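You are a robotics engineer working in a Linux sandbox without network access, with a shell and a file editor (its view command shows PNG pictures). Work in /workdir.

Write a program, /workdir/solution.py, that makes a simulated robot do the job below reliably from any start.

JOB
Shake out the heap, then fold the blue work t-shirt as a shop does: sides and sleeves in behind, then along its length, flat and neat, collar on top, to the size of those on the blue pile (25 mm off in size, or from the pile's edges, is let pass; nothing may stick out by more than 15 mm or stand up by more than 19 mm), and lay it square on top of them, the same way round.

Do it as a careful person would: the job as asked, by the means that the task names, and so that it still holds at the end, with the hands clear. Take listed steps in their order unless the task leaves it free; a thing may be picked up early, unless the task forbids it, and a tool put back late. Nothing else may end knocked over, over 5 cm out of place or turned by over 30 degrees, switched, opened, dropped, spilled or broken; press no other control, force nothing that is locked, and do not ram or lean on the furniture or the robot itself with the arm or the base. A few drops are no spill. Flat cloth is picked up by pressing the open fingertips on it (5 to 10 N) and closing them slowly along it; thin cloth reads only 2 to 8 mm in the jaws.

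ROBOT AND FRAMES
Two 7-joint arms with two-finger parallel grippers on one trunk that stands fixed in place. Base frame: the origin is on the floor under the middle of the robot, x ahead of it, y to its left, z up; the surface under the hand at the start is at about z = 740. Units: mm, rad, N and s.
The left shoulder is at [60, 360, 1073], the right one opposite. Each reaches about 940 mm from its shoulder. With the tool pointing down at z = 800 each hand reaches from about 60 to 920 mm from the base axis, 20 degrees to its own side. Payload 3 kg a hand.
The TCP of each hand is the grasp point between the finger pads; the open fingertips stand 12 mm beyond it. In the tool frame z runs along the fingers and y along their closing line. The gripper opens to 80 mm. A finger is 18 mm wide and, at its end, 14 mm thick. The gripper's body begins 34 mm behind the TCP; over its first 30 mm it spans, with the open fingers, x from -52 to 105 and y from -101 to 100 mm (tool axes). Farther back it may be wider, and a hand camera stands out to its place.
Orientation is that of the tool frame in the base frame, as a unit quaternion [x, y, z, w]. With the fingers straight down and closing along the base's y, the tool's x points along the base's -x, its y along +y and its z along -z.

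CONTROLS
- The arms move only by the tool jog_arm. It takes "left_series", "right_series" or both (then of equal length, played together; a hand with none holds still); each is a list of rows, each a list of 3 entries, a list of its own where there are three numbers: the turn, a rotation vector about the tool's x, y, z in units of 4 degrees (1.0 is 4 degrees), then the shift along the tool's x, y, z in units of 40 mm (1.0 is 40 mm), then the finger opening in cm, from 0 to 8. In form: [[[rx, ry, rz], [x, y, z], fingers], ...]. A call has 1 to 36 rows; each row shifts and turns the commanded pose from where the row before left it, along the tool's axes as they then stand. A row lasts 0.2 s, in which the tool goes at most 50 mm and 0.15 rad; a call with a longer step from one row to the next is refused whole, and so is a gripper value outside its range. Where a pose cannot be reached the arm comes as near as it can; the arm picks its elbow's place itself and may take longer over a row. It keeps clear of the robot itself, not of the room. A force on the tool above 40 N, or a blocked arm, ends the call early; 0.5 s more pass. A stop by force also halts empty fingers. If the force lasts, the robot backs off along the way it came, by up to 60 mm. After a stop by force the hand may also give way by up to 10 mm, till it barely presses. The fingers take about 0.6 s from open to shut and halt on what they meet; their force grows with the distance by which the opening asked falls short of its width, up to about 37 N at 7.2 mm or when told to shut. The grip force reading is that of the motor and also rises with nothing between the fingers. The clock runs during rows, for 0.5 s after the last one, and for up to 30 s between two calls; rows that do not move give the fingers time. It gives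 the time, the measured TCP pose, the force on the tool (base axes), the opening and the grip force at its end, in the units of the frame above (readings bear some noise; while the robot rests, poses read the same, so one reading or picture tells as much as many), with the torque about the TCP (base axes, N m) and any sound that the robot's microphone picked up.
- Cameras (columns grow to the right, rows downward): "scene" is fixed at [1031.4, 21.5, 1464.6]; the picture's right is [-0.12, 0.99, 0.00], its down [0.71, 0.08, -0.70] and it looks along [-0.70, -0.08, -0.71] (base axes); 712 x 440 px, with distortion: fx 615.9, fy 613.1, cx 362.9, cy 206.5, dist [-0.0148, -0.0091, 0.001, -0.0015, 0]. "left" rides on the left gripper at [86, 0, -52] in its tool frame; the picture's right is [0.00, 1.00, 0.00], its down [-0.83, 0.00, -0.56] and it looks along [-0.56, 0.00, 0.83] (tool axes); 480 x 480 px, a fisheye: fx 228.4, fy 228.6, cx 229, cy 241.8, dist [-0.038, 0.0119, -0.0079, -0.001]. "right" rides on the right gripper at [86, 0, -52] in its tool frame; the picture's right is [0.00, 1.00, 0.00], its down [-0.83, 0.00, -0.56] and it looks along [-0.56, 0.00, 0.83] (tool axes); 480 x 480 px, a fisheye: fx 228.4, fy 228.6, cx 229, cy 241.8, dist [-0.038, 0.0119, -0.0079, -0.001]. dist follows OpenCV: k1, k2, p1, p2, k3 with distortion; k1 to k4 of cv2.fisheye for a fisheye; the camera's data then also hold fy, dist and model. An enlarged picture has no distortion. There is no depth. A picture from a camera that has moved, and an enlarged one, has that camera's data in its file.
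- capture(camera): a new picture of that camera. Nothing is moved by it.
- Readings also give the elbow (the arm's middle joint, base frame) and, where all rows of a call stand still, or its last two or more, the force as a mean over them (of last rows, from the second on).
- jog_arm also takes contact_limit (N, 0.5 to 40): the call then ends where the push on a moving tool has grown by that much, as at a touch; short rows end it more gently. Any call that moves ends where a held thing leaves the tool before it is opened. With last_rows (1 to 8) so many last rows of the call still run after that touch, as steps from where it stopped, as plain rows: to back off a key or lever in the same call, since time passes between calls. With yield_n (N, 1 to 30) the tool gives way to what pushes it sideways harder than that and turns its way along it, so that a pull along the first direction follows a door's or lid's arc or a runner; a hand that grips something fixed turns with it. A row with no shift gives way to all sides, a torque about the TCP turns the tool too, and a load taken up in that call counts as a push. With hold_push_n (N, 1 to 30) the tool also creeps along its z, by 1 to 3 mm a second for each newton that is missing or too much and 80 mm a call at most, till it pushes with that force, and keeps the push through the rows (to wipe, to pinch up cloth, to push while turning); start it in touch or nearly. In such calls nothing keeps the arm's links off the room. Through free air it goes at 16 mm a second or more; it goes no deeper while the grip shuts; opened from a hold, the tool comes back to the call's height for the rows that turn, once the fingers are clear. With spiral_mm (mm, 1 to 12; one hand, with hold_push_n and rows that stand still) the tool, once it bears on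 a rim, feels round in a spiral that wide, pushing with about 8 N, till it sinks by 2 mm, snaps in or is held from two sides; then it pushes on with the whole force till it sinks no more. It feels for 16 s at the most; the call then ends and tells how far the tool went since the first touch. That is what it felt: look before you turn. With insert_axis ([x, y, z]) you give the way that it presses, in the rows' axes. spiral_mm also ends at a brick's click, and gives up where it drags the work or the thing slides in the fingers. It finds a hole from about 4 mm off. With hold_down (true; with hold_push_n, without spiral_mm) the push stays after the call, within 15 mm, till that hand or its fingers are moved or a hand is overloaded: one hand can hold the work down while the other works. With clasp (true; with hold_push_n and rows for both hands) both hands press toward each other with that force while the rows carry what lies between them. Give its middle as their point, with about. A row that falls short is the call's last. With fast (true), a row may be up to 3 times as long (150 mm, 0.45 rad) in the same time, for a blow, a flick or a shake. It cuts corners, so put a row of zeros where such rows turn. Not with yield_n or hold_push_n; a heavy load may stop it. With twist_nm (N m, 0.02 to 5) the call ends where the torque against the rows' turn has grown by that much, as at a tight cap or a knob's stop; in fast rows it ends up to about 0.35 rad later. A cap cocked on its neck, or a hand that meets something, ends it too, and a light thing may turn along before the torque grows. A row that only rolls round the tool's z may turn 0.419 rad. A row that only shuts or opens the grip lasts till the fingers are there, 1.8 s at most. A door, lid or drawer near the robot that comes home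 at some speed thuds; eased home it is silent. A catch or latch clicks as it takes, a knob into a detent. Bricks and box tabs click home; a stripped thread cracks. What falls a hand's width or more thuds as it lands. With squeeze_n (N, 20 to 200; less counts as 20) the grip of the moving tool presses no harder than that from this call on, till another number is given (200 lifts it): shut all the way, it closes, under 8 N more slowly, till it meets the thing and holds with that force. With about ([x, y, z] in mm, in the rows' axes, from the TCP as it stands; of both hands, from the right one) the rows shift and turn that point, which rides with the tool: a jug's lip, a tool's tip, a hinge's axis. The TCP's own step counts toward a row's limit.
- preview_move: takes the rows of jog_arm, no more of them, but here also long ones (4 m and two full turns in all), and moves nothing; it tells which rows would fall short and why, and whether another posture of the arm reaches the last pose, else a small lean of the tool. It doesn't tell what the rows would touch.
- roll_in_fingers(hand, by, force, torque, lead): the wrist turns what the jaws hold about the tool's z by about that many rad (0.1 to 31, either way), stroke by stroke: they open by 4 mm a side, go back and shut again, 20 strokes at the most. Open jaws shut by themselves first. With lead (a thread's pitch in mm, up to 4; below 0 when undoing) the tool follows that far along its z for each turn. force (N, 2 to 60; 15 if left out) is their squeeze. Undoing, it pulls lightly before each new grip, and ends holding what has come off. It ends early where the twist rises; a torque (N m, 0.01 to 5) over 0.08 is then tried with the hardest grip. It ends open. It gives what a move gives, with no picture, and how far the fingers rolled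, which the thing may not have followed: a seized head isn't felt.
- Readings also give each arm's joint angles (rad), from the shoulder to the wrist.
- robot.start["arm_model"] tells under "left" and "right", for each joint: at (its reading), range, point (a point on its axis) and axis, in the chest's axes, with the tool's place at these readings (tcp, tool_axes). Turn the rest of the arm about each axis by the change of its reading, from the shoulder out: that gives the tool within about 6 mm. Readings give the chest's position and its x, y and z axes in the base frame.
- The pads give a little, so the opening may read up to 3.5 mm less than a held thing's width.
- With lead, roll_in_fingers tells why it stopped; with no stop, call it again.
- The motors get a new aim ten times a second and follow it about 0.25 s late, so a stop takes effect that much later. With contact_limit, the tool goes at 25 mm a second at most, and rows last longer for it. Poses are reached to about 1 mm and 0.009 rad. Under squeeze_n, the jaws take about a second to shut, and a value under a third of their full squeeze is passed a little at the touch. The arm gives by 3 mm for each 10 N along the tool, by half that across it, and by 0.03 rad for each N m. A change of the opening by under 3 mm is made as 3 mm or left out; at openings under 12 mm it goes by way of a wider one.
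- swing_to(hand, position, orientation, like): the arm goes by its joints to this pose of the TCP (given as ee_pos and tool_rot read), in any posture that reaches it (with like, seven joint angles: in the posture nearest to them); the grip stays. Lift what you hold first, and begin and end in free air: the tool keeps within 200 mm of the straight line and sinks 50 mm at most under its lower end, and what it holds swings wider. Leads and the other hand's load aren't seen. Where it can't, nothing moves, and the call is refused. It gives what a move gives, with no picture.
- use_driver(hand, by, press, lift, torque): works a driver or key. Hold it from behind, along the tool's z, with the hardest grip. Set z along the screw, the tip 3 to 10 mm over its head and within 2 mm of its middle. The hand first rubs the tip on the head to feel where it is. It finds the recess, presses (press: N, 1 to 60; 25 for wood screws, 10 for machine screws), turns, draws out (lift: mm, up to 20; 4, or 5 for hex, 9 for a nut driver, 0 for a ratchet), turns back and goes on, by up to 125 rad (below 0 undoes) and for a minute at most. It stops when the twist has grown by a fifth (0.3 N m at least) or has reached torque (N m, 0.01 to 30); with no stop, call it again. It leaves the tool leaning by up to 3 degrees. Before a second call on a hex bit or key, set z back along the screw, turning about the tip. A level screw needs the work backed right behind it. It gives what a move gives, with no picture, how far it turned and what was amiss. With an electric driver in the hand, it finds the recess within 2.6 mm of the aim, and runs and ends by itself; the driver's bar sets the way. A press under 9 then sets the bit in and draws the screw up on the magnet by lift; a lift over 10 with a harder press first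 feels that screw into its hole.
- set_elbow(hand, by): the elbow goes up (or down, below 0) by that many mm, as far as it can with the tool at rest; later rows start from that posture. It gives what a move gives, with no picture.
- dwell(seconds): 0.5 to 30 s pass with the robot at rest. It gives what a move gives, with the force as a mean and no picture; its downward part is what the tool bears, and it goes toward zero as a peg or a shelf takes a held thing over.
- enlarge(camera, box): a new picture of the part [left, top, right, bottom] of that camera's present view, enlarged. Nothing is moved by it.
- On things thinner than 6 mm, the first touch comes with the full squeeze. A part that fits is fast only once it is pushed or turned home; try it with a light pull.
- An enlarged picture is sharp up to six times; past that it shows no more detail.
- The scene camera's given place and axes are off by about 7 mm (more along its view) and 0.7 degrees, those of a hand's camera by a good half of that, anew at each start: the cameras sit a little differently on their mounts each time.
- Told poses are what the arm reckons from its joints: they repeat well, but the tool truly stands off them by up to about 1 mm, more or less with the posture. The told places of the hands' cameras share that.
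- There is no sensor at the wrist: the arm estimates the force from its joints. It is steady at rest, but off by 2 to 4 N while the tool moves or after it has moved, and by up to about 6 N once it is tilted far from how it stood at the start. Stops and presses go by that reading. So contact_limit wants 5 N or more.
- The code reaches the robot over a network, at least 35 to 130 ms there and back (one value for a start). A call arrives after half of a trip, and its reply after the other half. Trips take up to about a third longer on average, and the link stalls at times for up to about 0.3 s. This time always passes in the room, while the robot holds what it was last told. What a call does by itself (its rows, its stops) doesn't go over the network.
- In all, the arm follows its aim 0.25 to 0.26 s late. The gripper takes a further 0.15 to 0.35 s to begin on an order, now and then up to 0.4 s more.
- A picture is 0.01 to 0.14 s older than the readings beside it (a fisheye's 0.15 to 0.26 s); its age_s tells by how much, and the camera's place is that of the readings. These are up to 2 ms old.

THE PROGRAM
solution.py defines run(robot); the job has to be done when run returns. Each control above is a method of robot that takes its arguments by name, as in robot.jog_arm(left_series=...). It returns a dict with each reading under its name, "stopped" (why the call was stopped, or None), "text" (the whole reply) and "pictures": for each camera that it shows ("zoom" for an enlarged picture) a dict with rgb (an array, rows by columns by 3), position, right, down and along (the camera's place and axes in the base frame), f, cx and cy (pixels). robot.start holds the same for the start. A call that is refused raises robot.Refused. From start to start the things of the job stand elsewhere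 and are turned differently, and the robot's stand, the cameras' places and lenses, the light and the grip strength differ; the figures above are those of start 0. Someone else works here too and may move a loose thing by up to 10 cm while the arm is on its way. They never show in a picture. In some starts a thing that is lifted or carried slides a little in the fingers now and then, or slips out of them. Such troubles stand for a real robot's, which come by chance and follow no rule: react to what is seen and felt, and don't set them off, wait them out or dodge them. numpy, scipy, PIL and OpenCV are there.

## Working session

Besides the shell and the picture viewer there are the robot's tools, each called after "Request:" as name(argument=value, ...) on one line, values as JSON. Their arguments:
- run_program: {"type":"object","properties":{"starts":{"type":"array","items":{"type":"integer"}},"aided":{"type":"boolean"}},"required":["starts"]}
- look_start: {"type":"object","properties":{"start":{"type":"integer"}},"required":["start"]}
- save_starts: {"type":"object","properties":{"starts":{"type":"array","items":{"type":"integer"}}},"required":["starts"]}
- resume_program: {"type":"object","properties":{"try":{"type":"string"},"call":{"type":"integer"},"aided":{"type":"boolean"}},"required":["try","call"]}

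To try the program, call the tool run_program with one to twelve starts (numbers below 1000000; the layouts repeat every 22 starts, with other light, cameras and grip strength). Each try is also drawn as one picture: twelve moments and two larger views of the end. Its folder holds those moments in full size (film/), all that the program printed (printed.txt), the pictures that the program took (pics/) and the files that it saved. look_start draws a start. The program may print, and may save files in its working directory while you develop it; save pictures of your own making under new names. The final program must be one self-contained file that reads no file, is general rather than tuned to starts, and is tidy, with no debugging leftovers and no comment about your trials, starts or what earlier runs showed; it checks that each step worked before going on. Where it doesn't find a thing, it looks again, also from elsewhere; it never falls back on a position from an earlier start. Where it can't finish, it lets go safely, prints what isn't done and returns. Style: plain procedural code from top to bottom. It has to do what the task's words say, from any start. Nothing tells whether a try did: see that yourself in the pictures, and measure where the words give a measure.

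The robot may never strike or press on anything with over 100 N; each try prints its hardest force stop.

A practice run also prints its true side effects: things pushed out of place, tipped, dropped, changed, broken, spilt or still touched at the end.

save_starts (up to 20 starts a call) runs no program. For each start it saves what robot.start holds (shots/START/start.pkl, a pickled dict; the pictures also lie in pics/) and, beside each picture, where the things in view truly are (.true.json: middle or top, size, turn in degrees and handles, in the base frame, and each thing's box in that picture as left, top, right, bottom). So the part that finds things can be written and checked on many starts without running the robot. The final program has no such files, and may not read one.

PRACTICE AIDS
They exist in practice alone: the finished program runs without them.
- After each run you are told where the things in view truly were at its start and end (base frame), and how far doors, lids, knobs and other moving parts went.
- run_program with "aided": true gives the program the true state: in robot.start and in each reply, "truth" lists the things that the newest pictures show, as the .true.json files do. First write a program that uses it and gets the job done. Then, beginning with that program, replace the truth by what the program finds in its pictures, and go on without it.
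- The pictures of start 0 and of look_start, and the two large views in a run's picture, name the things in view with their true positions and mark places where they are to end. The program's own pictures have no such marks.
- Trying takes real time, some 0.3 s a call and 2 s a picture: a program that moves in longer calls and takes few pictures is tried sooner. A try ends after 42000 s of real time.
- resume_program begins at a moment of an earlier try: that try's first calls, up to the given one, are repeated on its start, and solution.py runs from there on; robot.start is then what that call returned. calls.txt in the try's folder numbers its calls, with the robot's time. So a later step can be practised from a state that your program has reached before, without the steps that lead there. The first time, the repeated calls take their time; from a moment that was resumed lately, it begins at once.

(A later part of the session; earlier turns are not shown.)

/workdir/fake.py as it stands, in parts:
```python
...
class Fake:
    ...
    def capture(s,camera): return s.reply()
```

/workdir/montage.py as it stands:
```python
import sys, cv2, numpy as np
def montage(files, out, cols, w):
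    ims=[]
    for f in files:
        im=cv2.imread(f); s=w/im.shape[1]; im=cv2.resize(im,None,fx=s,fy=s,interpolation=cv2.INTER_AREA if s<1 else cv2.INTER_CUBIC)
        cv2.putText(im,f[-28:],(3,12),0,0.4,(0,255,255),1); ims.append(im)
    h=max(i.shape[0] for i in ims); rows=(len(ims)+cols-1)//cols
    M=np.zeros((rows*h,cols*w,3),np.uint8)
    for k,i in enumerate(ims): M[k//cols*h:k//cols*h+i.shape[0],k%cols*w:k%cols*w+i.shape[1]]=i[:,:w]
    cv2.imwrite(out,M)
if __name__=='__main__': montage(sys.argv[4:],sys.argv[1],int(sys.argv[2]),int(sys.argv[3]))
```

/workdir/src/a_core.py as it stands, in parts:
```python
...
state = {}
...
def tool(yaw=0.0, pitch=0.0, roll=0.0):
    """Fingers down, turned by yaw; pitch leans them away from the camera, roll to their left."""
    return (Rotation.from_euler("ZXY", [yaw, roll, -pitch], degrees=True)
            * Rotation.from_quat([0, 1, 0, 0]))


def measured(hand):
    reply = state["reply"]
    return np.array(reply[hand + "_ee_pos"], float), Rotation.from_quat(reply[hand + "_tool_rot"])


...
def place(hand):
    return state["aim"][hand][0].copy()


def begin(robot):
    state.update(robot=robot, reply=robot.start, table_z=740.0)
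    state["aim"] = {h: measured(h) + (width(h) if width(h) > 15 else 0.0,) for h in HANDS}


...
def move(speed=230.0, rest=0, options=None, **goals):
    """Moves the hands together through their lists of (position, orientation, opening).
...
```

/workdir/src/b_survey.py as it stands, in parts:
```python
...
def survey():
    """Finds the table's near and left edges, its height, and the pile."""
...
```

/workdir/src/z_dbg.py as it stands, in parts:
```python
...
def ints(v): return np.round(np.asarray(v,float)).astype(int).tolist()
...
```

```bash
cd /workdir && cat src/b_survey.py src/c_unfold.py src/z_dbg.py exp.py build.sh; ls runs runs/007_start6
```

```text
# ---------------------------------------------------------------- the table and the pile

def wood_mask(view):
    soft = cv2.GaussianBlur(view.astype(np.float32), (0, 0), 1.0)
    return largest(tidy((soft[..., 1] - soft[..., 2]) / (soft[..., 1] + soft[..., 2] + 12) > 0.1, 5))


def survey():
    """Finds the table's near and left edges, its height, and the pile."""
    move(500, left=([480, 120, 1150], tool(0, -15), 80), right=([540, -680, 1150], tool(0, -20), 80))
    left_picture, right_picture = capture("left"), capture("right")
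    wood = wood_mask(from_above(right_picture, 0))
    columns = np.nonzero((XY[0, :, 1] < -250) & (XY[0, :, 1] > -900) & wood.any(0))[0]
    state["near"] = float(np.percentile([XY[wood[:, c], c, 0].min() for c in columns], 30))
    wood = wood_mask(from_above(left_picture, 0))
    rows = np.nonzero((XY[:, 0, 0] < 900) & (XY[:, 0, 0] > state["near"] + 20) & wood.any(1))[0]
    state["left"] = float(np.percentile([XY[r, wood[r], 1].max() for r in rows], 70))
    pile = largest(tidy((blueness(from_above(right_picture, 45)) > 0.2) & (XY[..., 1] < -400)))
    state["pile_xy"] = XY[pile].mean(0)
    state["pile_left"] = float(XY[pile][:, 1].max() + 25)
    dbg("survey", near=state["near"], left=state["left"], pile=state["pile_xy"], pile_left=state["pile_left"])
    feel_table("right", (state["near"] + 200, state["pile_left"] + 130))
    dbg("table", z=state["table_z"])

# ---------------------------------------------------------------- shaking out

def heap_tip(hand):
    """Looks down on the heap and gives its most outstanding end and the way that it points."""
    middle = vec(560, state["left"] - 170)
    for _ in range(3):
        move(500, **{hand: ([middle[0] + 30, middle[1], state["table_z"] + 380], tool(0, -15), 80)})
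        view = from_above(capture(hand), 8)
        mask = shirt_mask(view)
        points = XY[mask]
        offset, middle = np.linalg.norm(points.mean(0) - middle), points.mean(0)
        if offset < 40:
            break
    end, outward = tip_of(points, np.linalg.norm(points - middle, axis=1))
    dbg_img("heap", view, mask, [end])
    return end, outward


def hanging_length(holder, watcher):
    """How far the shirt hangs below the holder's fingers, as the other hand's camera sees it."""
    picture, top = capture(watcher), measured(holder)[0]
    across = unit(np.cross(top - picture["position"], [0, 0, 1]))
    drop, side = np.meshgrid(np.arange(0, 980, 4.0), np.arange(-260, 260, 4.0), indexing="ij")
    view = sample(picture, top + side[..., None] * across - drop[..., None] * vec(0, 0, 1))
    mask = largest(tidy(blueness(view) > 0.2))
    dbg_img("hang", view, mask)
    return float(drop[mask].max()) if mask.sum() > 500 else 0.0


def unfold(kind):
    z0, near = state["table_z"], state["near"]
    end, outward = heap_tip("left")
    move(500, right=([near + 200, -560, z0 + 380], tool(0, 0, 65)))
    pinch(60, 6, 140, left=(end - 22 * outward, tool(yaw_towards(outward, -200, 60))))
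    x = near + 170
    high = [([x, 20, z0 + 350], tool(-20, 20)), ([x, 0, z0 + 700], tool(-35, 60)), ([x, 0, z0 + 920], tool(-40, 85))]
    shake = [([x, 0, z0 + 830],), ([x, 0, z0 + 920],)] * 2
    move(520, rest=2, left=high + shake)
    length = hanging_length("left", "right")
    dbg("hang", length=length)
    # lay the tail
    y = min(state["left"] - 260, -90)
    move(350, left=[([x, y - 60, z0 + length + 10], tool(-45, 75)), ([x, y + 260, z0 + length - 200], tool(-30, 50))],
         right=[(None,), ([x + 10, y - 130, z0 + 260], tool(60, -15))])
    view = from_above(capture("right"), 5)
    mask = shirt_mask(view)
    points = XY[mask]
    end, outward = tip_of(points, -points[:, 1])
    dbg_img("tail", view, mask, [end]); dbg("tail", "scene", end=end, out=outward)
    pinch(55, 4, right=(end - 20 * outward, tool(yaw_towards(outward, 30, 150))))
    # stretch the diagonal
    span = length - 45
    y_right = -370 if kind != "ss" else state["pile_left"] + 60
    y_right = min(y_right, state["left"] - 440)
    z = z0 + 560
    x = near + 90
    move(450, rest=2, right=[([x + 60, place("right")[1] - 80, z0 + 300], tool(90)), ([x, y_right, z], tool(90, 30))],
         left=[([x + 60, y_right + span - 150, z], tool(-60, 30)), ([x, y_right + span, z], tool(-90, 30))])
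    dbg("diagonal", "scene")
    move(350, right=[([x, y_right, z0 + 480],), ([x + 300, y_right, z0 + 230],)],
         left=[([x, y_right + span, z0 + 480],), ([x + 300, y_right + span, z0 + 230],)])
    dbg("third laid", "scene")
    if kind == "ss":
        free, yaw = "right", 0
        move(400, right=([x + 330, y_right + 80, z0 + 60], tool(60)))
    else:
        free, yaw = "left", 0
        move(400, left=([x + 330, state["left"] - 60, z0 + 60], tool(-60)))
    work_fingers([free], 60, 1, 2)
    move(500, **{free: [(place(free) + [0, 0, 150],), ([x + 20, y_right + (300 if free == "left" else 150), z0 + 300], tool(0, -10))]})
    view = from_above(capture(free), 4)
    mask = shirt_mask(view)
    points = XY[mask]
    end, outward = tip_of(points, -points[:, 0])
    dbg_img("third", view, mask, [end]); dbg("third", "scene", end=end, out=outward)
    pinch(50, 3, **{free: (end - 20 * outward, tool(yaw_towards(outward, -60, 60)))})
    yc = (state["left"] + state["pile_left"]) / 2
    if kind == "ss":
        x = 760
        move(450, rest=2, left=[([600, yc + 330, z0 + 500], tool(-90, 0)), ([x, yc + 320, z0 + 580], tool(-70, 10, 45))],
             right=[([550, yc - 200, z0 + 400], tool(45, 0)), ([x, yc - 320, z0 + 580], tool(70, 10, -45))])
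        dbg("spread", "scene")
        move(250, left=([near + 20, yc + 320, z0 + 20], tool(-90)), right=([near + 20, yc - 320, z0 + 20], tool(90)))
    else:
        y_left = min(state["left"] - 100, yc + 260)
        y_right = y_left - 495
        x = near + 60 if kind == "away" else 470
        move(450, left=[([x + 50, y_left - 80, z0 + 400], tool(0)), ([x, y_left, z0 + 760], tool(0, 45))],
             right=[([x + 150, y_right, z0 + 400], tool(90, 15)), ([x, y_right, z0 + 640], tool(60, 20))])
        move(600, rest=3, left=[([x, y_left, z0 + 680],), ([x, y_left, z0 + 760],)] * 2,
             right=[([x, y_right, z0 + 560],), ([x, y_right, z0 + 640],)] * 2)
        dbg("spread", "scene")
        if kind == "away":
            move(250, left=[([near - 20, y_left, z0 + 640], tool(0, 30)), ([720, y_left, z0 + 140], tool(0, 15)), ([780, y_left, z0 + 20], tool(0, 12))],
                 right=[([near - 20, y_right, z0 + 520], tool(60, 10)), ([660, y_right, z0 + 30], tool(60)), ([660, y_right, z0 + 20],)])
        else:
            move(700, left=[([790, y_left, z0 + 700], tool(-15, 70))], right=[([790, y_right, z0 + 580], tool(30, 45, -20))])
            move(400, left=[([near + 60, y_left, z0 + 140], tool(0, 0)), ([near - 40, y_left, z0 + 20],)],
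                 right=[([near + 90, y_right, z0 + 30], tool(60)), ([near + 80, y_right, z0 + 20],)])
    dbg("laid", "scene")
    let_go("left", "right")
    move(500, left=([450, yc + 200, z0 + 450], tool(0, -15), 80), right=([450, yc - 200, z0 + 450], tool(0, -15), 80))
    dbg("flat", "scene")
    for h in HANDS:
        view = from_above(capture(h)); dbg_img("flat_" + h, view, shirt_mask(view))
import time, pickle
DBG={"t0":time.time(),"n":0}
def log(*a):
    with open("log.txt","a") as f: print(*a,file=f)
def truth():
    for t in state["reply"].get("truth", []):
        if t["name"].startswith("blue work"): DBG["truth"]=t
    return DBG.get("truth")
def ints(v): return np.round(np.asarray(v,float)).astype(int).tolist()
def dbg_reply(paths):
    r=state["reply"]; s=f"   jog t={r['time']:.1f} rows={len(next(iter(paths.values())))}"
    for h in paths:
        p,R,o=state["aim"][h]; q,Q=measured(h)
        s+=f" | {h[0]} {ints(q)} err={np.round(q-p,1).tolist()} {np.degrees((R.inv()*Q).magnitude()):.1f}deg F={ints(r[h+'_force'])} w={width(h)}"
    extra=[l for l in r["text"].split("\n") if not l.startswith(("time","left_","right_","chest","left joints","right joints"))]
    log(s, r["stopped"] or "", *[e for e in extra if e!=r["stopped"]])
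def dbg(tag,*cams, **kw):
    r=state["reply"]; t=truth()
    log(f"[{tag}] t={r['time']:.1f} wall={time.time()-DBG['t0']:.0f}", *[f"{k}={np.round(v,2).tolist() if isinstance(v,(np.ndarray,float,np.floating)) else v}" for k,v in kw.items()], *([ "own",ints(t["own_corners"]),"neck",ints(t["neck"]),"top",t["top_z"],"open",t["lies_open"]] if t else []))
    if t:
        x={k:v for k,v in t.items() if k not in ("name","own_corners","neck","top_z","lies_open","corners","centre","box")}
        if x: log("    more",x)
    for c in cams:
        if c in HANDS and tag in ("pressed",): continue
        dbg_img(tag+"_"+c, capture(c)["rgb"])
def dbg_img(tag,rgb,mask=None,pts=(),lines=()):
    im=np.ascontiguousarray(rgb[...,::-1]); DBG["n"]+=1
    px=lambda p:(int(round((MAP_Y-p[1])/CELL)),int(round((MAP_X-p[0])/CELL)))
    if mask is not None: cv2.drawContours(im,cv2.findContours(mask.astype("u1"),cv2.RETR_EXTERNAL,cv2.CHAIN_APPROX_NONE)[0],-1,(0,255,0),1)
    for p in pts: cv2.circle(im,px(p),3,(0,0,255),-1)
    for l in lines: cv2.polylines(im,[np.array([px(p) for p in l])],True,(0,255,255),1)
    cv2.imwrite(f"d{DBG['n']:02d}_{tag}.png",im)
def variant(table):
    c=ints(state["robot"].start["truth"][0]["centre"][:2]) if "truth" in state["robot"].start else None
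    return table
def run(robot):
    begin(robot)
    c=ints(truth()["centre"][:2])
    kind={649:"away",536:"away",613:"toward",585:"toward",607:"ss",496:"ss"}[c[0]]
    survey()
    unfold(kind)
#!/bin/bash
cat src/[a-x]_*.py src/z_dbg.py exp.py > solution.py && python3 -m py_compile solution.py && date
runs:
002_start1
004_start0
005_start0
005_start22
005_start44
006_start0
006_start1
006_start10
006_start11
006_start2
006_start3
006_start4
006_start5
006_start6
006_start7
006_start8
006_start9
007_start0
007_start1
007_start2
007_start3
007_start5
007_start6

runs/007_start6:
calls.txt
d01_heap.png
d02_pinched_left.png
d03_hang.png
d04_tail.png
d05_tail_scene.png
d06_pinched_right.png
d07_diagonal_scene.png
d08_third laid_scene.png
d09_third.png
d10_third_scene.png
d11_pinched_right.png
d12_spread_scene.png
d13_laid_scene.png
d14_flat_scene.png
d15_flat_left.png
d16_flat_right.png
film
film.png
log.txt
pics
printed.txt
solution.py
```

```bash
cd /workdir && python3 montage.py m.png 3 560 runs/007_start6/d07*.png runs/007_start6/d10*.png runs/007_start6/d12*.png runs/007_start6/d13*.png runs/007_start6/d14*.png runs/007_start6/d15*.png; cut -c1-260 runs/007_start6/log.txt | tail -50; cat runs/007_start6/calls.txt | cut -c1-100 | tail -50
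```

```text
   jog t=2.5 rows=6 | l [480, 122, 1150] err=[-0.3, 1.5, 0.2] 0.3deg F=[0, -1, 1] w=80.0 | r [541, -679, 1151] err=[1.2, 1.2, 1.2] 0.2deg F=[0, 0, 1] w=80.0 
[survey] t=2.5 wall=3 near=340.0 left=186.0 pile=[542.5399780273438, -780.4400024414062] pile_left=-617.0 own [[615, 77, 744], [624, -32, 742], [494, 84, 752], [678, 39, 741]] neck [556, -122, 744] top 885.0 open 0.12
   jog t=5.2 rows=6 | r [541, -487, 765] err=[0.8, 0.1, 1.1] 0.3deg F=[0, 0, 1] w=80.0 
   jog t=5.9 rows=1 | r [541, -487, 762] err=[0.9, 0.3, 0.6] 0.3deg F=[0, 0, 0] w=80.0 
   jog t=6.7 rows=1 | r [541, -487, 759] err=[1.1, 0.2, 0.7] 0.3deg F=[0, 1, 1] w=80.0 
   jog t=7.4 rows=1 | r [541, -487, 756] err=[1.0, 0.3, 0.9] 0.3deg F=[0, 1, 1] w=80.0 
   jog t=8.1 rows=1 | r [541, -487, 752] err=[0.9, 0.2, 0.5] 0.2deg F=[-1, 0, 2] w=80.0 
   jog t=8.9 rows=1 | r [541, -487, 752] err=[1.1, 0.1, 3.2] 0.2deg F=[-3, 1, 8] w=79.8 
   jog t=10.2 rows=3 | r [540, -487, 870] err=[0.4, 0.4, 0.5] 0.3deg F=[0, 0, 0] w=80.0 
[table] t=10.2 wall=8 z=740.2 own [[615, 77, 744], [624, -32, 742], [494, 84, 752], [678, 39, 741]] neck [556, -122, 744] top 885.0 open 0.12
   jog t=11.2 rows=2 | l [590, 17, 1119] err=[-0.2, 0.8, -0.8] 0.2deg F=[-1, -1, 0] w=80.0 
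   jog t=12.3 rows=1 | l [635, -29, 1122] err=[-0.6, 2.1, 1.4] 0.3deg F=[-1, 0, 1] w=80.0 
   jog t=13.8 rows=4 | r [540, -560, 1121] err=[0.2, 0.2, 0.7] 0.2deg F=[0, 0, 0] w=80.0 
   jog t=16.6 rows=5 | l [501, 53, 781] err=[0.2, 0.7, 0.6] 0.3deg F=[0, 0, 0] w=60.0 
   jog t=17.8 rows=3 | l [500, 52, 756] err=[-0.1, 0.3, 1.1] 0.2deg F=[0, 0, 3] w=60.1 
[pressed] t=17.8 wall=25 own [[615, 77, 744], [624, -32, 742], [494, 80, 750], [678, 39, 741]] neck [556, -122, 744] top 884.0 open 0.12
   jog t=21.9 rows=8 | l [500, 52, 756] err=[-0.3, 0.2, 0.9] 0.3deg F=[1, 0, 4] w=7.0 
[pinched] t=21.9 wall=112 own [[615, 77, 744], [624, -32, 742], [490, 75, 749], [678, 39, 741]] neck [556, -122, 744] top 884.0 open 0.11
   jog t=26.1 rows=17 | l [510, 0, 1660] err=[-0.1, 0.1, 0.2] 0.1deg F=[3, -2, -4] w=7.0 
[hang] t=26.1 wall=203 length=688.0 own [[606, -53, 953], [487, 4, 1179], [520, 6, 1639], [483, 17, 1062]] neck [602, 33, 1408] top 1686.0 open 0.07
   jog t=28.6 rows=10 | l [509, 169, 1228] err=[-1.2, -0.7, -0.2] 0.5deg F=[2, -2, -2] w=7.0 | r [520, -220, 1001] err=[0.4, -0.2, 0.5] 0.3deg F=[1, -1, 1] w=80.0 
[tail] t=28.6 wall=252 end=[588.9199829101562, -176.6199951171875] out=[0.5, -0.87] own [[593, -145, 742], [503, 85, 753], [507, 184, 1207], [518, -30, 741]] neck [559, 216, 956] top 1250.0 open 0.15
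   jog t=30.5 rows=5 | r [579, -158, 779] err=[0.4, 0.8, 0.4] 0.3deg F=[-1, 1, 0] w=55.0 
   jog t=31.6 rows=3 | r [580, -160, 755] err=[1.0, 0.4, 2.5] 0.4deg F=[-1, -1, 5] w=55.1 
[pressed] t=31.6 wall=301 own [[593, -144, 742], [504, 86, 750], [507, 185, 1208], [518, -30, 741]] neck [569, 207, 955] top 1250.0 open 0.15
   jog t=35.8 rows=8 | r [580, -160, 756] err=[1.1, 0.2, 2.9] 0.3deg F=[-1, 0, 6] w=5.0 
[pinched] t=35.8 wall=374 own [[590, -144, 741], [504, 86, 750], [507, 185, 1208], [518, -30, 741]] neck [569, 207, 955] top 1250.0 open 0.15
   jog t=38.6 rows=11 | r [430, -556, 1301] err=[-0.1, 0.8, 0.9] 0.3deg F=[0, 1, 0] w=4.8 | l [429, 86, 1300] err=[-0.6, 0.1, 0.1] 0.2deg F=[1, -3, -2] w=7.0 
[diagonal] t=38.6 wall=429 own [[451, -543, 1293], [456, -341, 984], [440, 101, 1284], [444, -365, 856]] neck [437, -29, 1024] top 1327.0 open 0.15
   jog t=40.8 rows=8 | r [730, -556, 972] err=[0.3, 1.5, 1.4] 0.2deg F=[-1, 1, 1] w=4.8 | l [729, 87, 971] err=[-0.8, 0.6, 0.5] 0.3deg F=[1, -3, 0] w=7.0 
[third laid] t=40.8 wall=467 own [[751, -543, 963], [653, -345, 742], [740, 102, 954], [440, -355, 741]] neck [615, -20, 742] top 998.0 open 0.4
   jog t=42.1 rows=3 | r [761, -476, 802] err=[0.7, 0.6, 1.4] 0.2deg F=[-1, 0, 0] w=4.8 
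   jog t=43.7 rows=3 | r [760, -476, 801] err=[0.2, 0.5, 0.8] 0.3deg F=[0, 0, 1] w=60.2 
   jog t=45.5 rows=6 | r [451, -406, 1040] err=[0.8, 1.2, 0.2] 0.5deg F=[1, 0, 0] w=60.2 
[third] t=45.5 wall=545 end=[447.6199951171875, -359.1199951171875] out=[-0.93, -0.37] own [[773, -518, 744], [660, -322, 742], [741, 103, 952], [450, -351, 741]] neck [607, -4, 745] top 989.0 open 0.4
   jog t=47.0 rows=4 | r [467, -351, 779] err=[0.5, 0.6, 1.4] 0.2deg F=[0, -1, 0] w=50.2 
   jog t=48.2 rows=3 | r [467, -352, 755] err=[0.9, 0.8, 3.8] 0.2deg F=[-1, 0, 8] w=50.2 
[pressed] t=48.2 wall=589 own [[773, -518, 744], [660, -322, 742], [741, 102, 954], [450, -351, 741]] neck [606, -4, 744] top 991.0 open 0.4
   jog t=52.1 rows=8 | r [467, -352, 755] err=[1.5, 0.3, 4.0] 0.6deg F=[0, -1, 8] w=3.7 
[pinched] t=52.1 wall=652 own [[773, -518, 744], [659, -322, 742], [741, 102, 954], [457, -356, 752]] neck [585, -9, 753] top 991.0 open 0.4
   jog t=55.1 rows=11 | l [760, 104, 1320] err=[-0.5, -0.3, -0.1] 0.4deg F=[0, 0, -1] w=6.8 | r [761, -534, 1321] err=[0.7, 1.4, 0.9] 0.1deg F=[2, 1, -1] w=3.6 
[spread] t=55.1 wall=702 own [[841, -409, 792], [760, 27, 827], [767, 129, 1320], [760, -546, 1316]] neck [778, -179, 1201] top 1336.0 open 0.14
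   jog t=58.8 rows=14 | l [360, 104, 760] err=[-0.4, -0.9, -0.6] 0.3deg F=[-1, -2, 1] w=6.6 | r [361, -535, 761] err=[0.7, 0.9, 0.4] 0.2deg F=[-1, 0, 1] w=3.6 
[laid] t=58.8 wall=759 own [[725, -412, 742], [756, 37, 741], [370, 125, 753], [360, -546, 757]] neck [439, -184, 742] top 781.0 open 0.66
   jog t=60.5 rows=3 | l [360, 103, 760] err=[0.0, -1.2, -0.1] 0.3deg F=[-1, -1, 0] w=44.6 | r [361, -535, 761] err=[1.1, 0.8, 0.6] 0.2deg F=[-1, -2, 1] w=45.2 
   jog t=62.4 rows=3 | l [360, 104, 850] err=[0.1, -0.4, -0.3] 0.3deg F=[0, -1, 0] w=44.6 | r [361, -535, 851] err=[0.6, 0.3, 0.5] 0.1deg F=[-1, -1, 0] w=45.2 
   jog t=64.2 rows=6 | l [450, -16, 1190] err=[-0.4, -0.2, -0.1] 0.5deg F=[-1, -1, 0] w=79.6 | r [450, -415, 1191] err=[0.2, 0.9, 0.8] 0.3deg F=[-1, 0, 1] w=80.0 
[flat] t=64.2 wall=800 own [[725, -412, 742], [756, 37, 741], [360, 129, 751], [346, -539, 748]] neck [440, -184, 742] top 782.0 open 0.66
2 2.5 s capture
3 2.6 s capture
4 5.2 s jog_arm
5 5.9 s jog_arm
6 6.7 s jog_arm
7 7.4 s jog_arm
8 8.1 s jog_arm
9 8.9 s jog_arm
10 10.2 s jog_arm
11 11.2 s jog_arm
12 11.3 s capture
13 12.3 s jog_arm
14 12.3 s capture
15 13.8 s jog_arm
16 16.6 s jog_arm
17 17.8 s jog_arm
18 21.9 s jog_arm
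19 21.9 s capture
20 26.1 s jog_arm
21 26.1 s capture
22 28.6 s jog_arm
23 28.7 s capture
24 28.8 s capture
25 30.5 s jog_arm
26 31.6 s jog_arm
27 35.8 s jog_arm
28 35.9 s capture
29 38.6 s jog_arm
30 38.7 s capture
31 40.8 s jog_arm
32 40.9 s capture
33 42.1 s jog_arm
34 43.7 s jog_arm
35 45.5 s jog_arm
36 45.5 s capture
37 45.6 s capture
38 47.0 s jog_arm
39 48.2 s jog_arm
40 52.1 s jog_arm
41 52.2 s capture
42 55.1 s jog_arm
43 55.1 s capture
44 58.8 s jog_arm
45 58.8 s capture
46 60.5 s jog_arm
47 62.4 s jog_arm
48 64.2 s jog_arm
49 64.2 s capture
50 64.3 s capture
51 64.4 s capture
```

View /workdir/m.png

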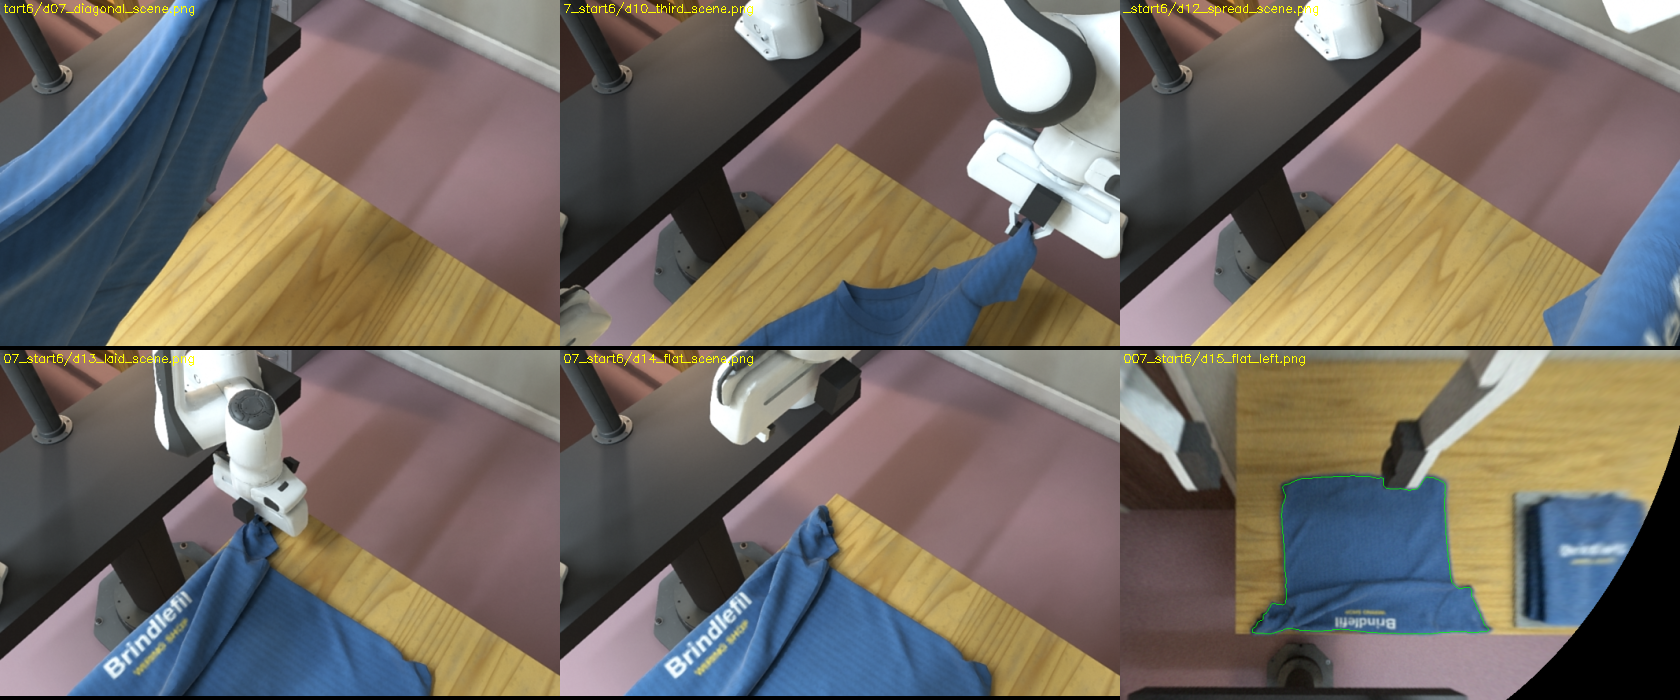

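View /workdir/start0/pics/000_scene.png

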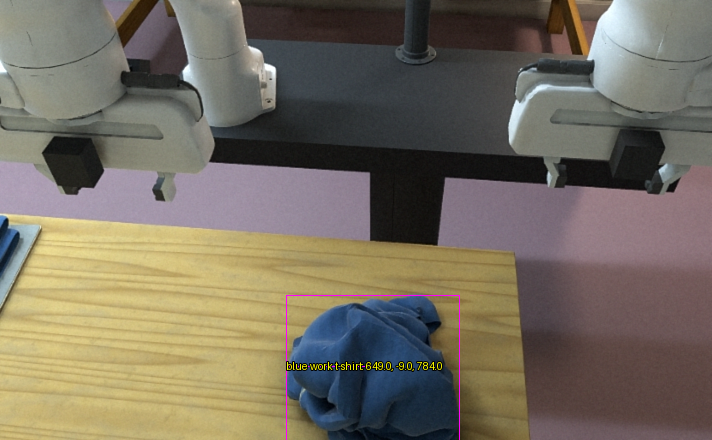

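```bash
cd /workdir && ls runs/007_start0 runs/007_start2 | grep -E "d1[0-9]" | tr '\n' ' '; python3 montage.py m.png 3 560 runs/007_start0/d12*.png runs/007_start0/d13*.png runs/007_start0/d15*.png runs/007_start2/d12*.png runs/007_start2/d13*.png runs/007_start2/d15*.png; for k in 0 1 2 3 4 5 6 7 8 9 10 11; do python3 - <<E
import pickle,numpy as np
d=pickle.load(open('runs/006_start$k/survey.pkl','rb'))
t=d['truth']
print($k,[(x['name'][:22],np.round(x['centre']).astype(int).tolist()) for x in (t if isinstance(t,list) else t.values())] if $k in (0,1) else '')
E
done 2>&1 | head -20; grep -h "survey" runs/007_*/log.txt | cut -c1-120; cat shots/0/pics/000_scene.true.json | head -c 1500
```

```text
d10_third_scene.png d11_pinched_left.png d12_spread_scene.png d13_laid_scene.png d14_flat_scene.png d15_flat_left.png d16_flat_right.png d10_third_scene.png d11_pinched_left.png d12_spread_scene.png d13_laid_scene.png d14_flat_scene.png d15_flat_left.png d16_flat_right.png 0 [('blue work t-shirt', [649, -9, 784]), ('folded blue t-shirt', [619, -714, 777]), ('folded blue t-shirt', [634, -700, 757]), ('shirt board', [625, -709, 744])]
1 [('blue work t-shirt', [536, 62, 784]), ('folded blue t-shirt', [473, -777, 777]), ('folded blue t-shirt', [490, -778, 757]), ('shirt board', [480, -773, 744])]
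2 
3 
4 
5 
6 
7 
8 
9 
10 
11 
[survey] t=2.3 wall=3 near=384.0 left=176.0 pile=[602.25, -715.75] pile_left=-539.0 own [[631, 84, 744], [669, -18, 742]
[survey] t=2.4 wall=3 near=242.0 left=184.0 pile=[466.8599853515625, -768.219970703125] pile_left=-597.0 own [[516, 155,
[survey] t=2.5 wall=3 near=338.0 left=226.0 pile=[555.239990234375, -732.030029296875] pile_left=-565.0 own [[568, 182, 
[survey] t=1.8 wall=2 near=284.0 left=236.0 pile=[497.9200134277344, -730.8699951171875] pile_left=-561.0 own [[567, 124
[survey] t=2.6 wall=3 near=238.0 left=392.6 pile=[456.67999267578125, -666.1300048828125] pile_left=-501.0 own [[475, 10
[survey] t=2.5 wall=3 near=340.0 left=186.0 pile=[542.5399780273438, -780.4400024414062] pile_left=-617.0 own [[615, 77,
{"time_s": 0.0, "things": [{"name": "blue work t-shirt", "centre": [649.0, -9.0, 784.0], "corners": [[495.0, 41.0, 747.0], [556.0, -104.0, 742.0], [730.0, -65.0, 802.0], [712.0, 87.0, 743.0]], "top_z": 885.0, "own_corners": [[631.0, 84.0, 744.0], [669.0, -18.0, 742.0], [513.0, 58.0, 752.0], [702.0, 65.0, 741.0]], "lies_open": 0.12, "neck": [628.0, -123.0, 744.0], "box": [286, 295, 459, 443]}]}
```

View /workdir/m.png

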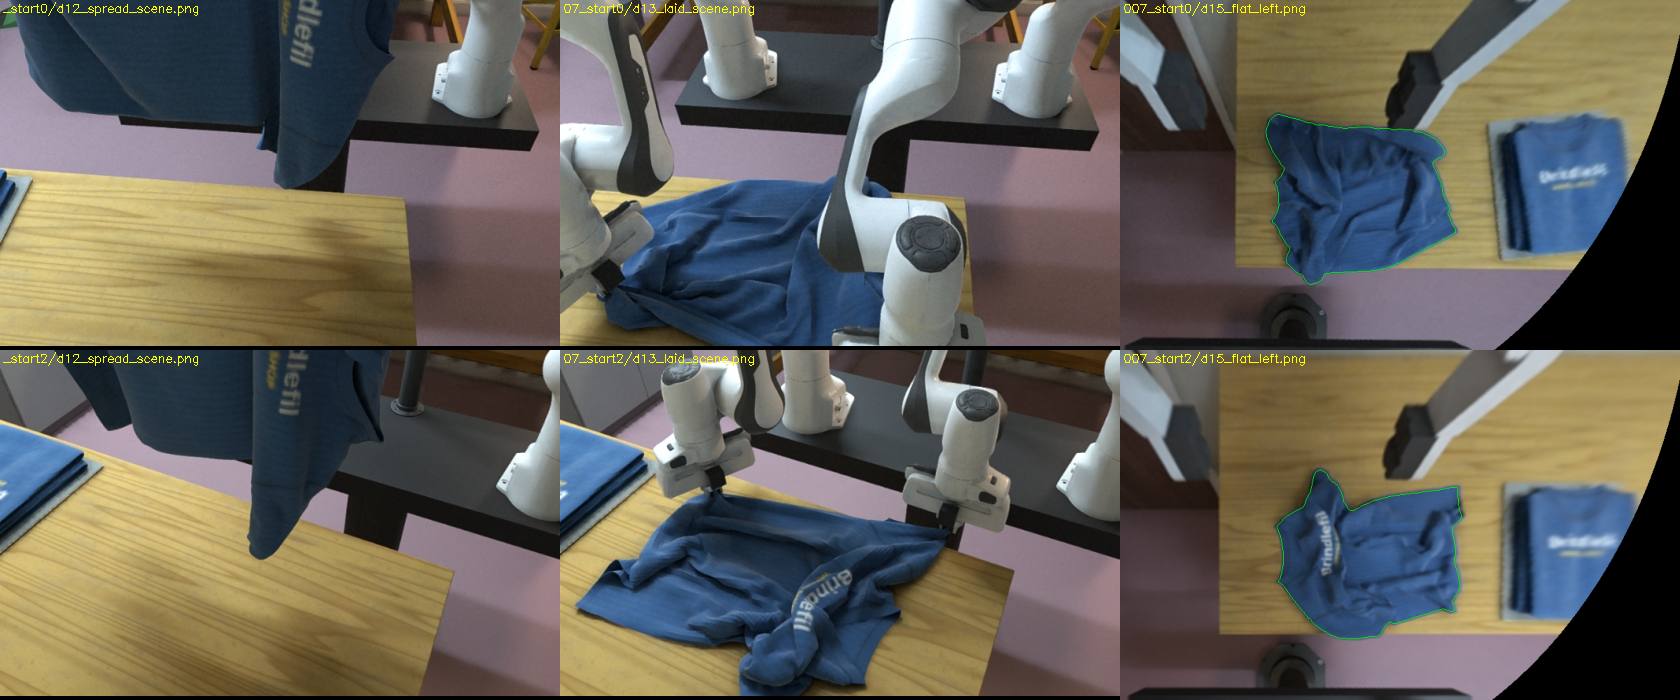

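```bash
cd /workdir && python3 - <<'E'
import pickle,numpy as np,cv2,json
ims=[]
for k in range(12):
    d=pickle.load(open(f'runs/006_start{k}/survey.pkl','rb'))
    if k in (0,1,2,3,5,7): ims.append(d['pile']['rgb'][...,::-1])
    t=d['truth']
    if k==0:
        for x in t: print({a:b for a,b in x.items() if a not in('box',)})
    print(k,[(x['name'][:14],np.round(x['centre']).astype(int).tolist(),x.get('turn')) for x in t[1:]])
cv2.imwrite('m.png',np.vstack([np.hstack(ims[:3]),np.hstack(ims[3:])]))
E
cat runs/006_start0/printed.txt | tail -12 | cut -c1-400
```

```text
{'name': 'blue work t-shirt', 'centre': [649.0, -9.0, 784.0], 'corners': [[495.0, 41.0, 747.0], [556.0, -104.0, 742.0], [730.0, -65.0, 802.0], [712.0, 87.0, 743.0]], 'top_z': 885.0, 'own_corners': [[631.0, 84.0, 744.0], [669.0, -18.0, 742.0], [513.0, 58.0, 752.0], [702.0, 65.0, 741.0]], 'lies_open': 0.12, 'neck': [628.0, -123.0, 744.0]}
{'name': 'folded blue t-shirt', 'centre': [619.0, -714.0, 777.0], 'size': [286.0, 372.0, 20.0], 'yaw': -83.0, 'tilt': 0, 'foot_top_z': [768.0, 787.0]}
{'name': 'folded blue t-shirt', 'centre': [634.0, -700.0, 757.0], 'size': [286.0, 372.0, 20.0], 'yaw': -85.0, 'tilt': 0, 'foot_top_z': [744.0, 770.0]}
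{'name': 'shirt board', 'centre': [625.0, -709.0, 744.0], 'size': [320.0, 390.0, 8.0], 'yaw': -84.0, 'tilt': 0, 'foot_top_z': [740.0, 748.0]}
0 [('folded blue t-', [619, -714, 777], None), ('folded blue t-', [634, -700, 757], None), ('shirt board', [625, -709, 744], None)]
1 [('folded blue t-', [473, -777, 777], None), ('folded blue t-', [490, -778, 757], None), ('shirt board', [480, -773, 744], None)]
2 [('folded blue t-', [564, -738, 777], None), ('folded blue t-', [581, -734, 757], None), ('shirt board', [571, -734, 744], None)]
3 [('folded blue t-', [509, -727, 777], None), ('folded blue t-', [526, -726, 757], None), ('shirt board', [516, -724, 744], None)]
4 [('folded blue t-', [550, -863, 777], None), ('folded blue t-', [567, -857, 757], None), ('shirt board', [556, -859, 744], None)]
5 [('folded blue t-', [465, -664, 777], None), ('folded blue t-', [482, -658, 757], None), ('shirt board', [472, -660, 744], None)]
6 [('folded blue t-', [548, -787, 777], None), ('folded blue t-', [566, -781, 757], None), ('shirt board', [555, -783, 744], None)]
7 [('folded blue t-', [565, -692, 777], None), ('folded blue t-', [581, -690, 757], None), ('shirt board', [571, -688, 744], None)]
8 [('folded blue t-', [624, -615, 777], None), ('folded blue t-', [640, -617, 757], None), ('shirt board', [631, -612, 744], None)]
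9 [('folded blue t-', [553, -735, 777], None), ('folded blue t-', [569, -728, 757], None), ('shirt board', [560, -731, 744], None)]
10 [('folded blue t-', [572, -752, 777], None), ('folded blue t-', [588, -745, 757], None), ('shirt board', [578, -748, 744], None)]
11 [('folded blue t-', [523, -785, 777], None), ('folded blue t-', [539, -776, 757], None), ('shirt board', [530, -780, 744], None)]
[751] t=15.4 wall=12 l: p=[400, 299, 1152] F=[0.6, 1.3, 0.7] w=80.0 r: p=[550, -381, 752] F=[-1.6, -0.7, 3.1] w=80.0
     own [[631, 84, 744], [669, -18, 742], [513, 58, 752], [702, 65, 741]] neck [628.0, -123.0, 744.0] top 885.0 open 0.12 
[549.7, -380.7, 752.3]
[749] t=16.6 wall=13 l: p=[400, 299, 1152] F=[0.6, 1.3, 0.7] w=80.0 r: p=[550, -380, 752] F=[-3.7, -1.3, 8.9] w=80.0
     own [[631, 84, 744], [669, -18, 742], [513, 58, 752], [702, 65, 741]] neck [628.0, -123.0, 744.0] top 885.0 open 0.12 
[549.9, -380.5, 752.2]
[747] t=17.7 wall=14 l: p=[400, 299, 1152] F=[0.8, 1.2, 0.8] w=80.0 r: p=[550, -380, 752] F=[-4.9, -1.6, 14.8] w=80.0
     own [[631, 84, 744], [669, -18, 742], [513, 58, 752], [702, 65, 741]] neck [628.0, -123.0, 744.0] top 885.0 open 0.12 
[550.2, -380.1, 752.3]
  off right [-1.  0. -6.] 0.5
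[shut] t=20.2 wall=15 l: p=[400, 299, 1152] F=[-0.3, 1.4, 0.8] w=80.0 r: p=[549, -380, 794] F=[-2.3, -0.3, 0.4] w=0.0
     own [[631, 84, 744], [669, -18, 742], [513, 58, 752], [702, 65, 741]] neck [628.0, -123.0, 744.0] top 885.0 open 0.12 
```

View /workdir/m.png

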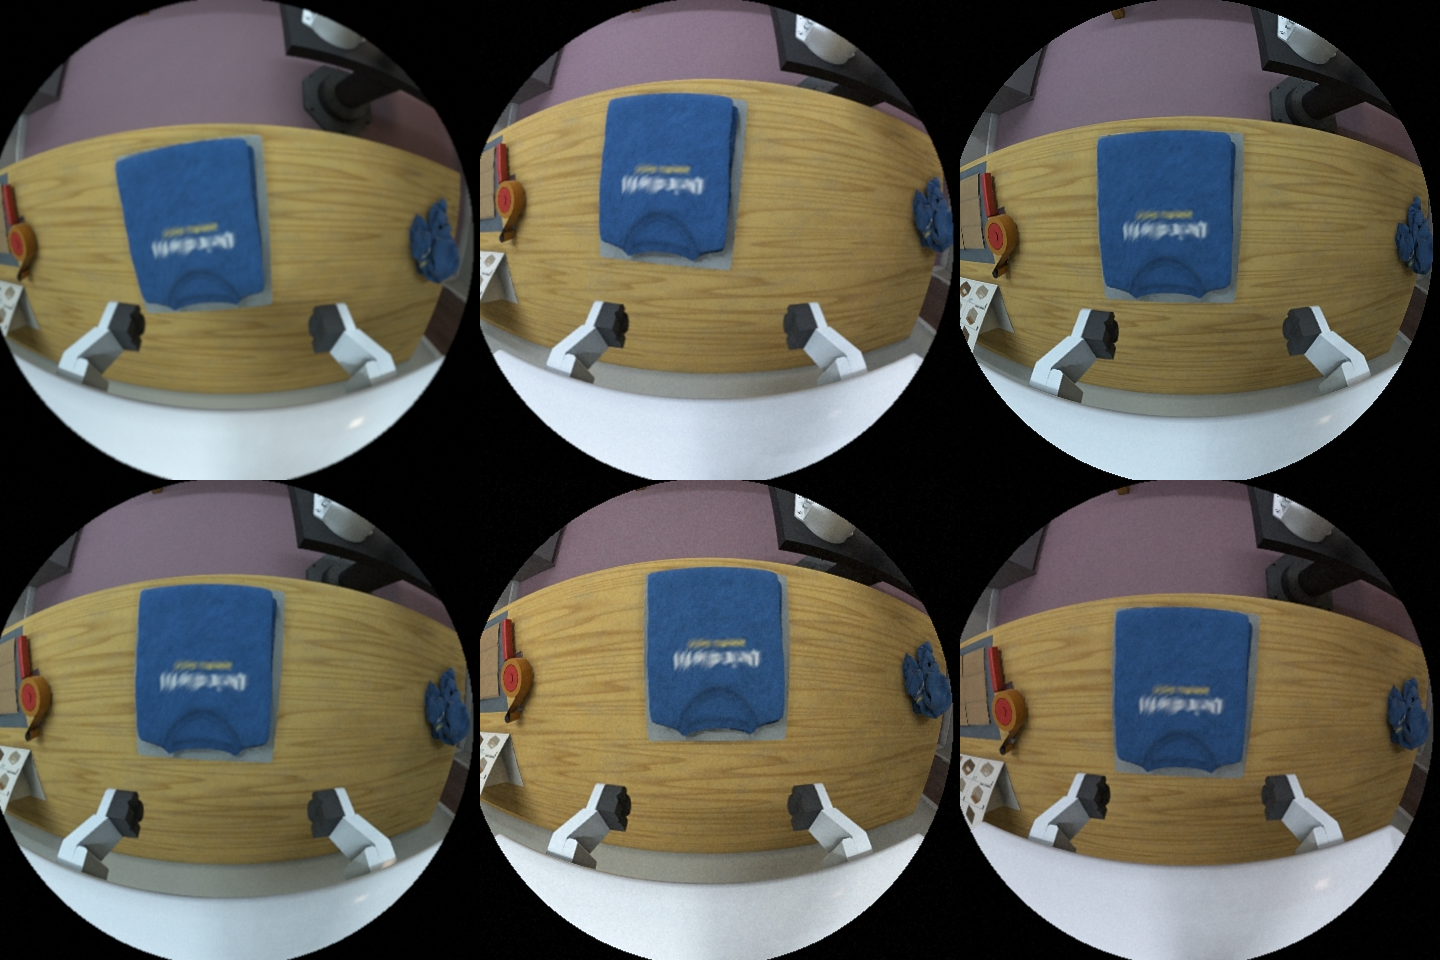

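```bash
cd /workdir && cat > exp.py <<'E'
def things():
    capture("right")
    r=state["robot"].capture(camera="right")
    return {(t["name"],round(t["centre"][2])):t for t in r["truth"] if "work" not in t["name"]}
def show(tag):
    print(tag,[(k[0][:6],t["centre"],t.get("yaw")) for k,t in things().items() if "shirt" in k[0]])
def run(robot):
    begin(robot)
    move(500, right=([540, -680, 1150], tool(0, -20), 80))
    T=things(); show("start")
    b=[t for k,t in T.items() if "board" in k[0]][0]; c=np.array(b["centre"])
    top=[t for k,t in T.items() if k[1]>770 and "folded" in k[0]][0]; ct=np.array(top["centre"])
    for d in ((0,0),(-120,0),(0,100)):
        move(400,right=([ct[0]+d[0],ct[1]+d[1],830],tool(0),0))
        move(20,options=dict(contact_limit=8),right=([ct[0]+d[0],ct[1]+d[1],780],))
        print("top",d,ints(measured("right")[0]),state["reply"]["right_force"],state["reply"]["stopped"])
        move(200,right=(place("right")+[0,0,50],))
    move(400,right=[([c[0],c[1]+250,860],tool(90),80),([c[0],c[1]+250,755],)])
    move(100,right=([c[0],c[1]+190,755],))
    move(20,options=dict(contact_limit=25),right=([c[0],c[1]+130,755],))
    print("push",ints(measured("right")[0]-c),state["reply"]["right_force"],state["reply"]["stopped"])
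    move(200,right=[(place("right")+[0,40,0],),(place("right")+[0,40,150],)])
    move(500, right=([540, -680, 1150], tool(0, -20), 80))
    show("end")
E
./build.sh
```

```text
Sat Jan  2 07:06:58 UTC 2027
```

Request:
run_program(starts=[7], aided=true)

```text
start 7: the program ran to its end; ended at 30 s after 21 calls; force stops 0; side effects: none; picture: runs/008_start7/film.png
truly, at the start (base frame, mm): blue work t-shirt middle [611.0, 59.0, 784.0], its own corners (two of the hem, then the upper outer ends) [[607.0, 154.0, 744.0], [630.0, 47.0, 742.0], [486.0, 144.0, 752.0], [674.0, 124.0, 741.0]], the middle of its top edge [574.0, -51.0, 744.0], 12% lying open
truly, at the end (base frame, mm): blue work t-shirt middle [611.0, 59.0, 784.0], its own corners (two of the hem, then the upper outer ends) [[607.0, 154.0, 744.0], [630.0, 47.0, 742.0], [486.0, 144.0, 752.0], [674.0, 124.0, 741.0]], the middle of its top edge [574.0, -51.0, 744.0], 12% lying open; folded blue t-shirt middle [572.0, -725.0, 777.0], turned -89.0 degrees; folded blue t-shirt middle [589.0, -720.0, 757.0], turned -91.0 degrees; shirt board middle [579.0, -721.0, 744.0], turned -90.0 degrees
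start [('folded', [565.0, -692.0, 777.0], -92.0), ('folded', [581.0, -690.0, 757.0], -94.0), ('shirt ', [571.0, -688.0, 744.0], -93.0)]
top (0, 0) [566, -691, 799] [1.0, 1.0, 1.0] stopped in row 11 (right hand): the force on the tool changed by as much as was asked; the commanded pose now lies on the row's line, as far along as the tool got
top (-120, 0) [444, -693, 800] [1.2, -0.3, -0.3] stopped in row 10 (right hand): the force on the tool changed by as much as was asked; the commanded pose now lies on the row's line, as far along as the tool got
top (0, 100) [562, -594, 798] [-1.6, -2.1, 3.1] stopped in row 11 (right hand): the force on the tool changed by as much as was asked; the commanded pose now lies on the row's line, as far along as the tool got
push [3, 135, 11] [0.7, 6.9, 2.6] None
end [('folded', [572.0, -725.0, 777.0], -89.0), ('folded', [589.0, -720.0, 757.0], -91.0), ('shirt ', [579.0, -721.0, 744.0], -90.0)]
```

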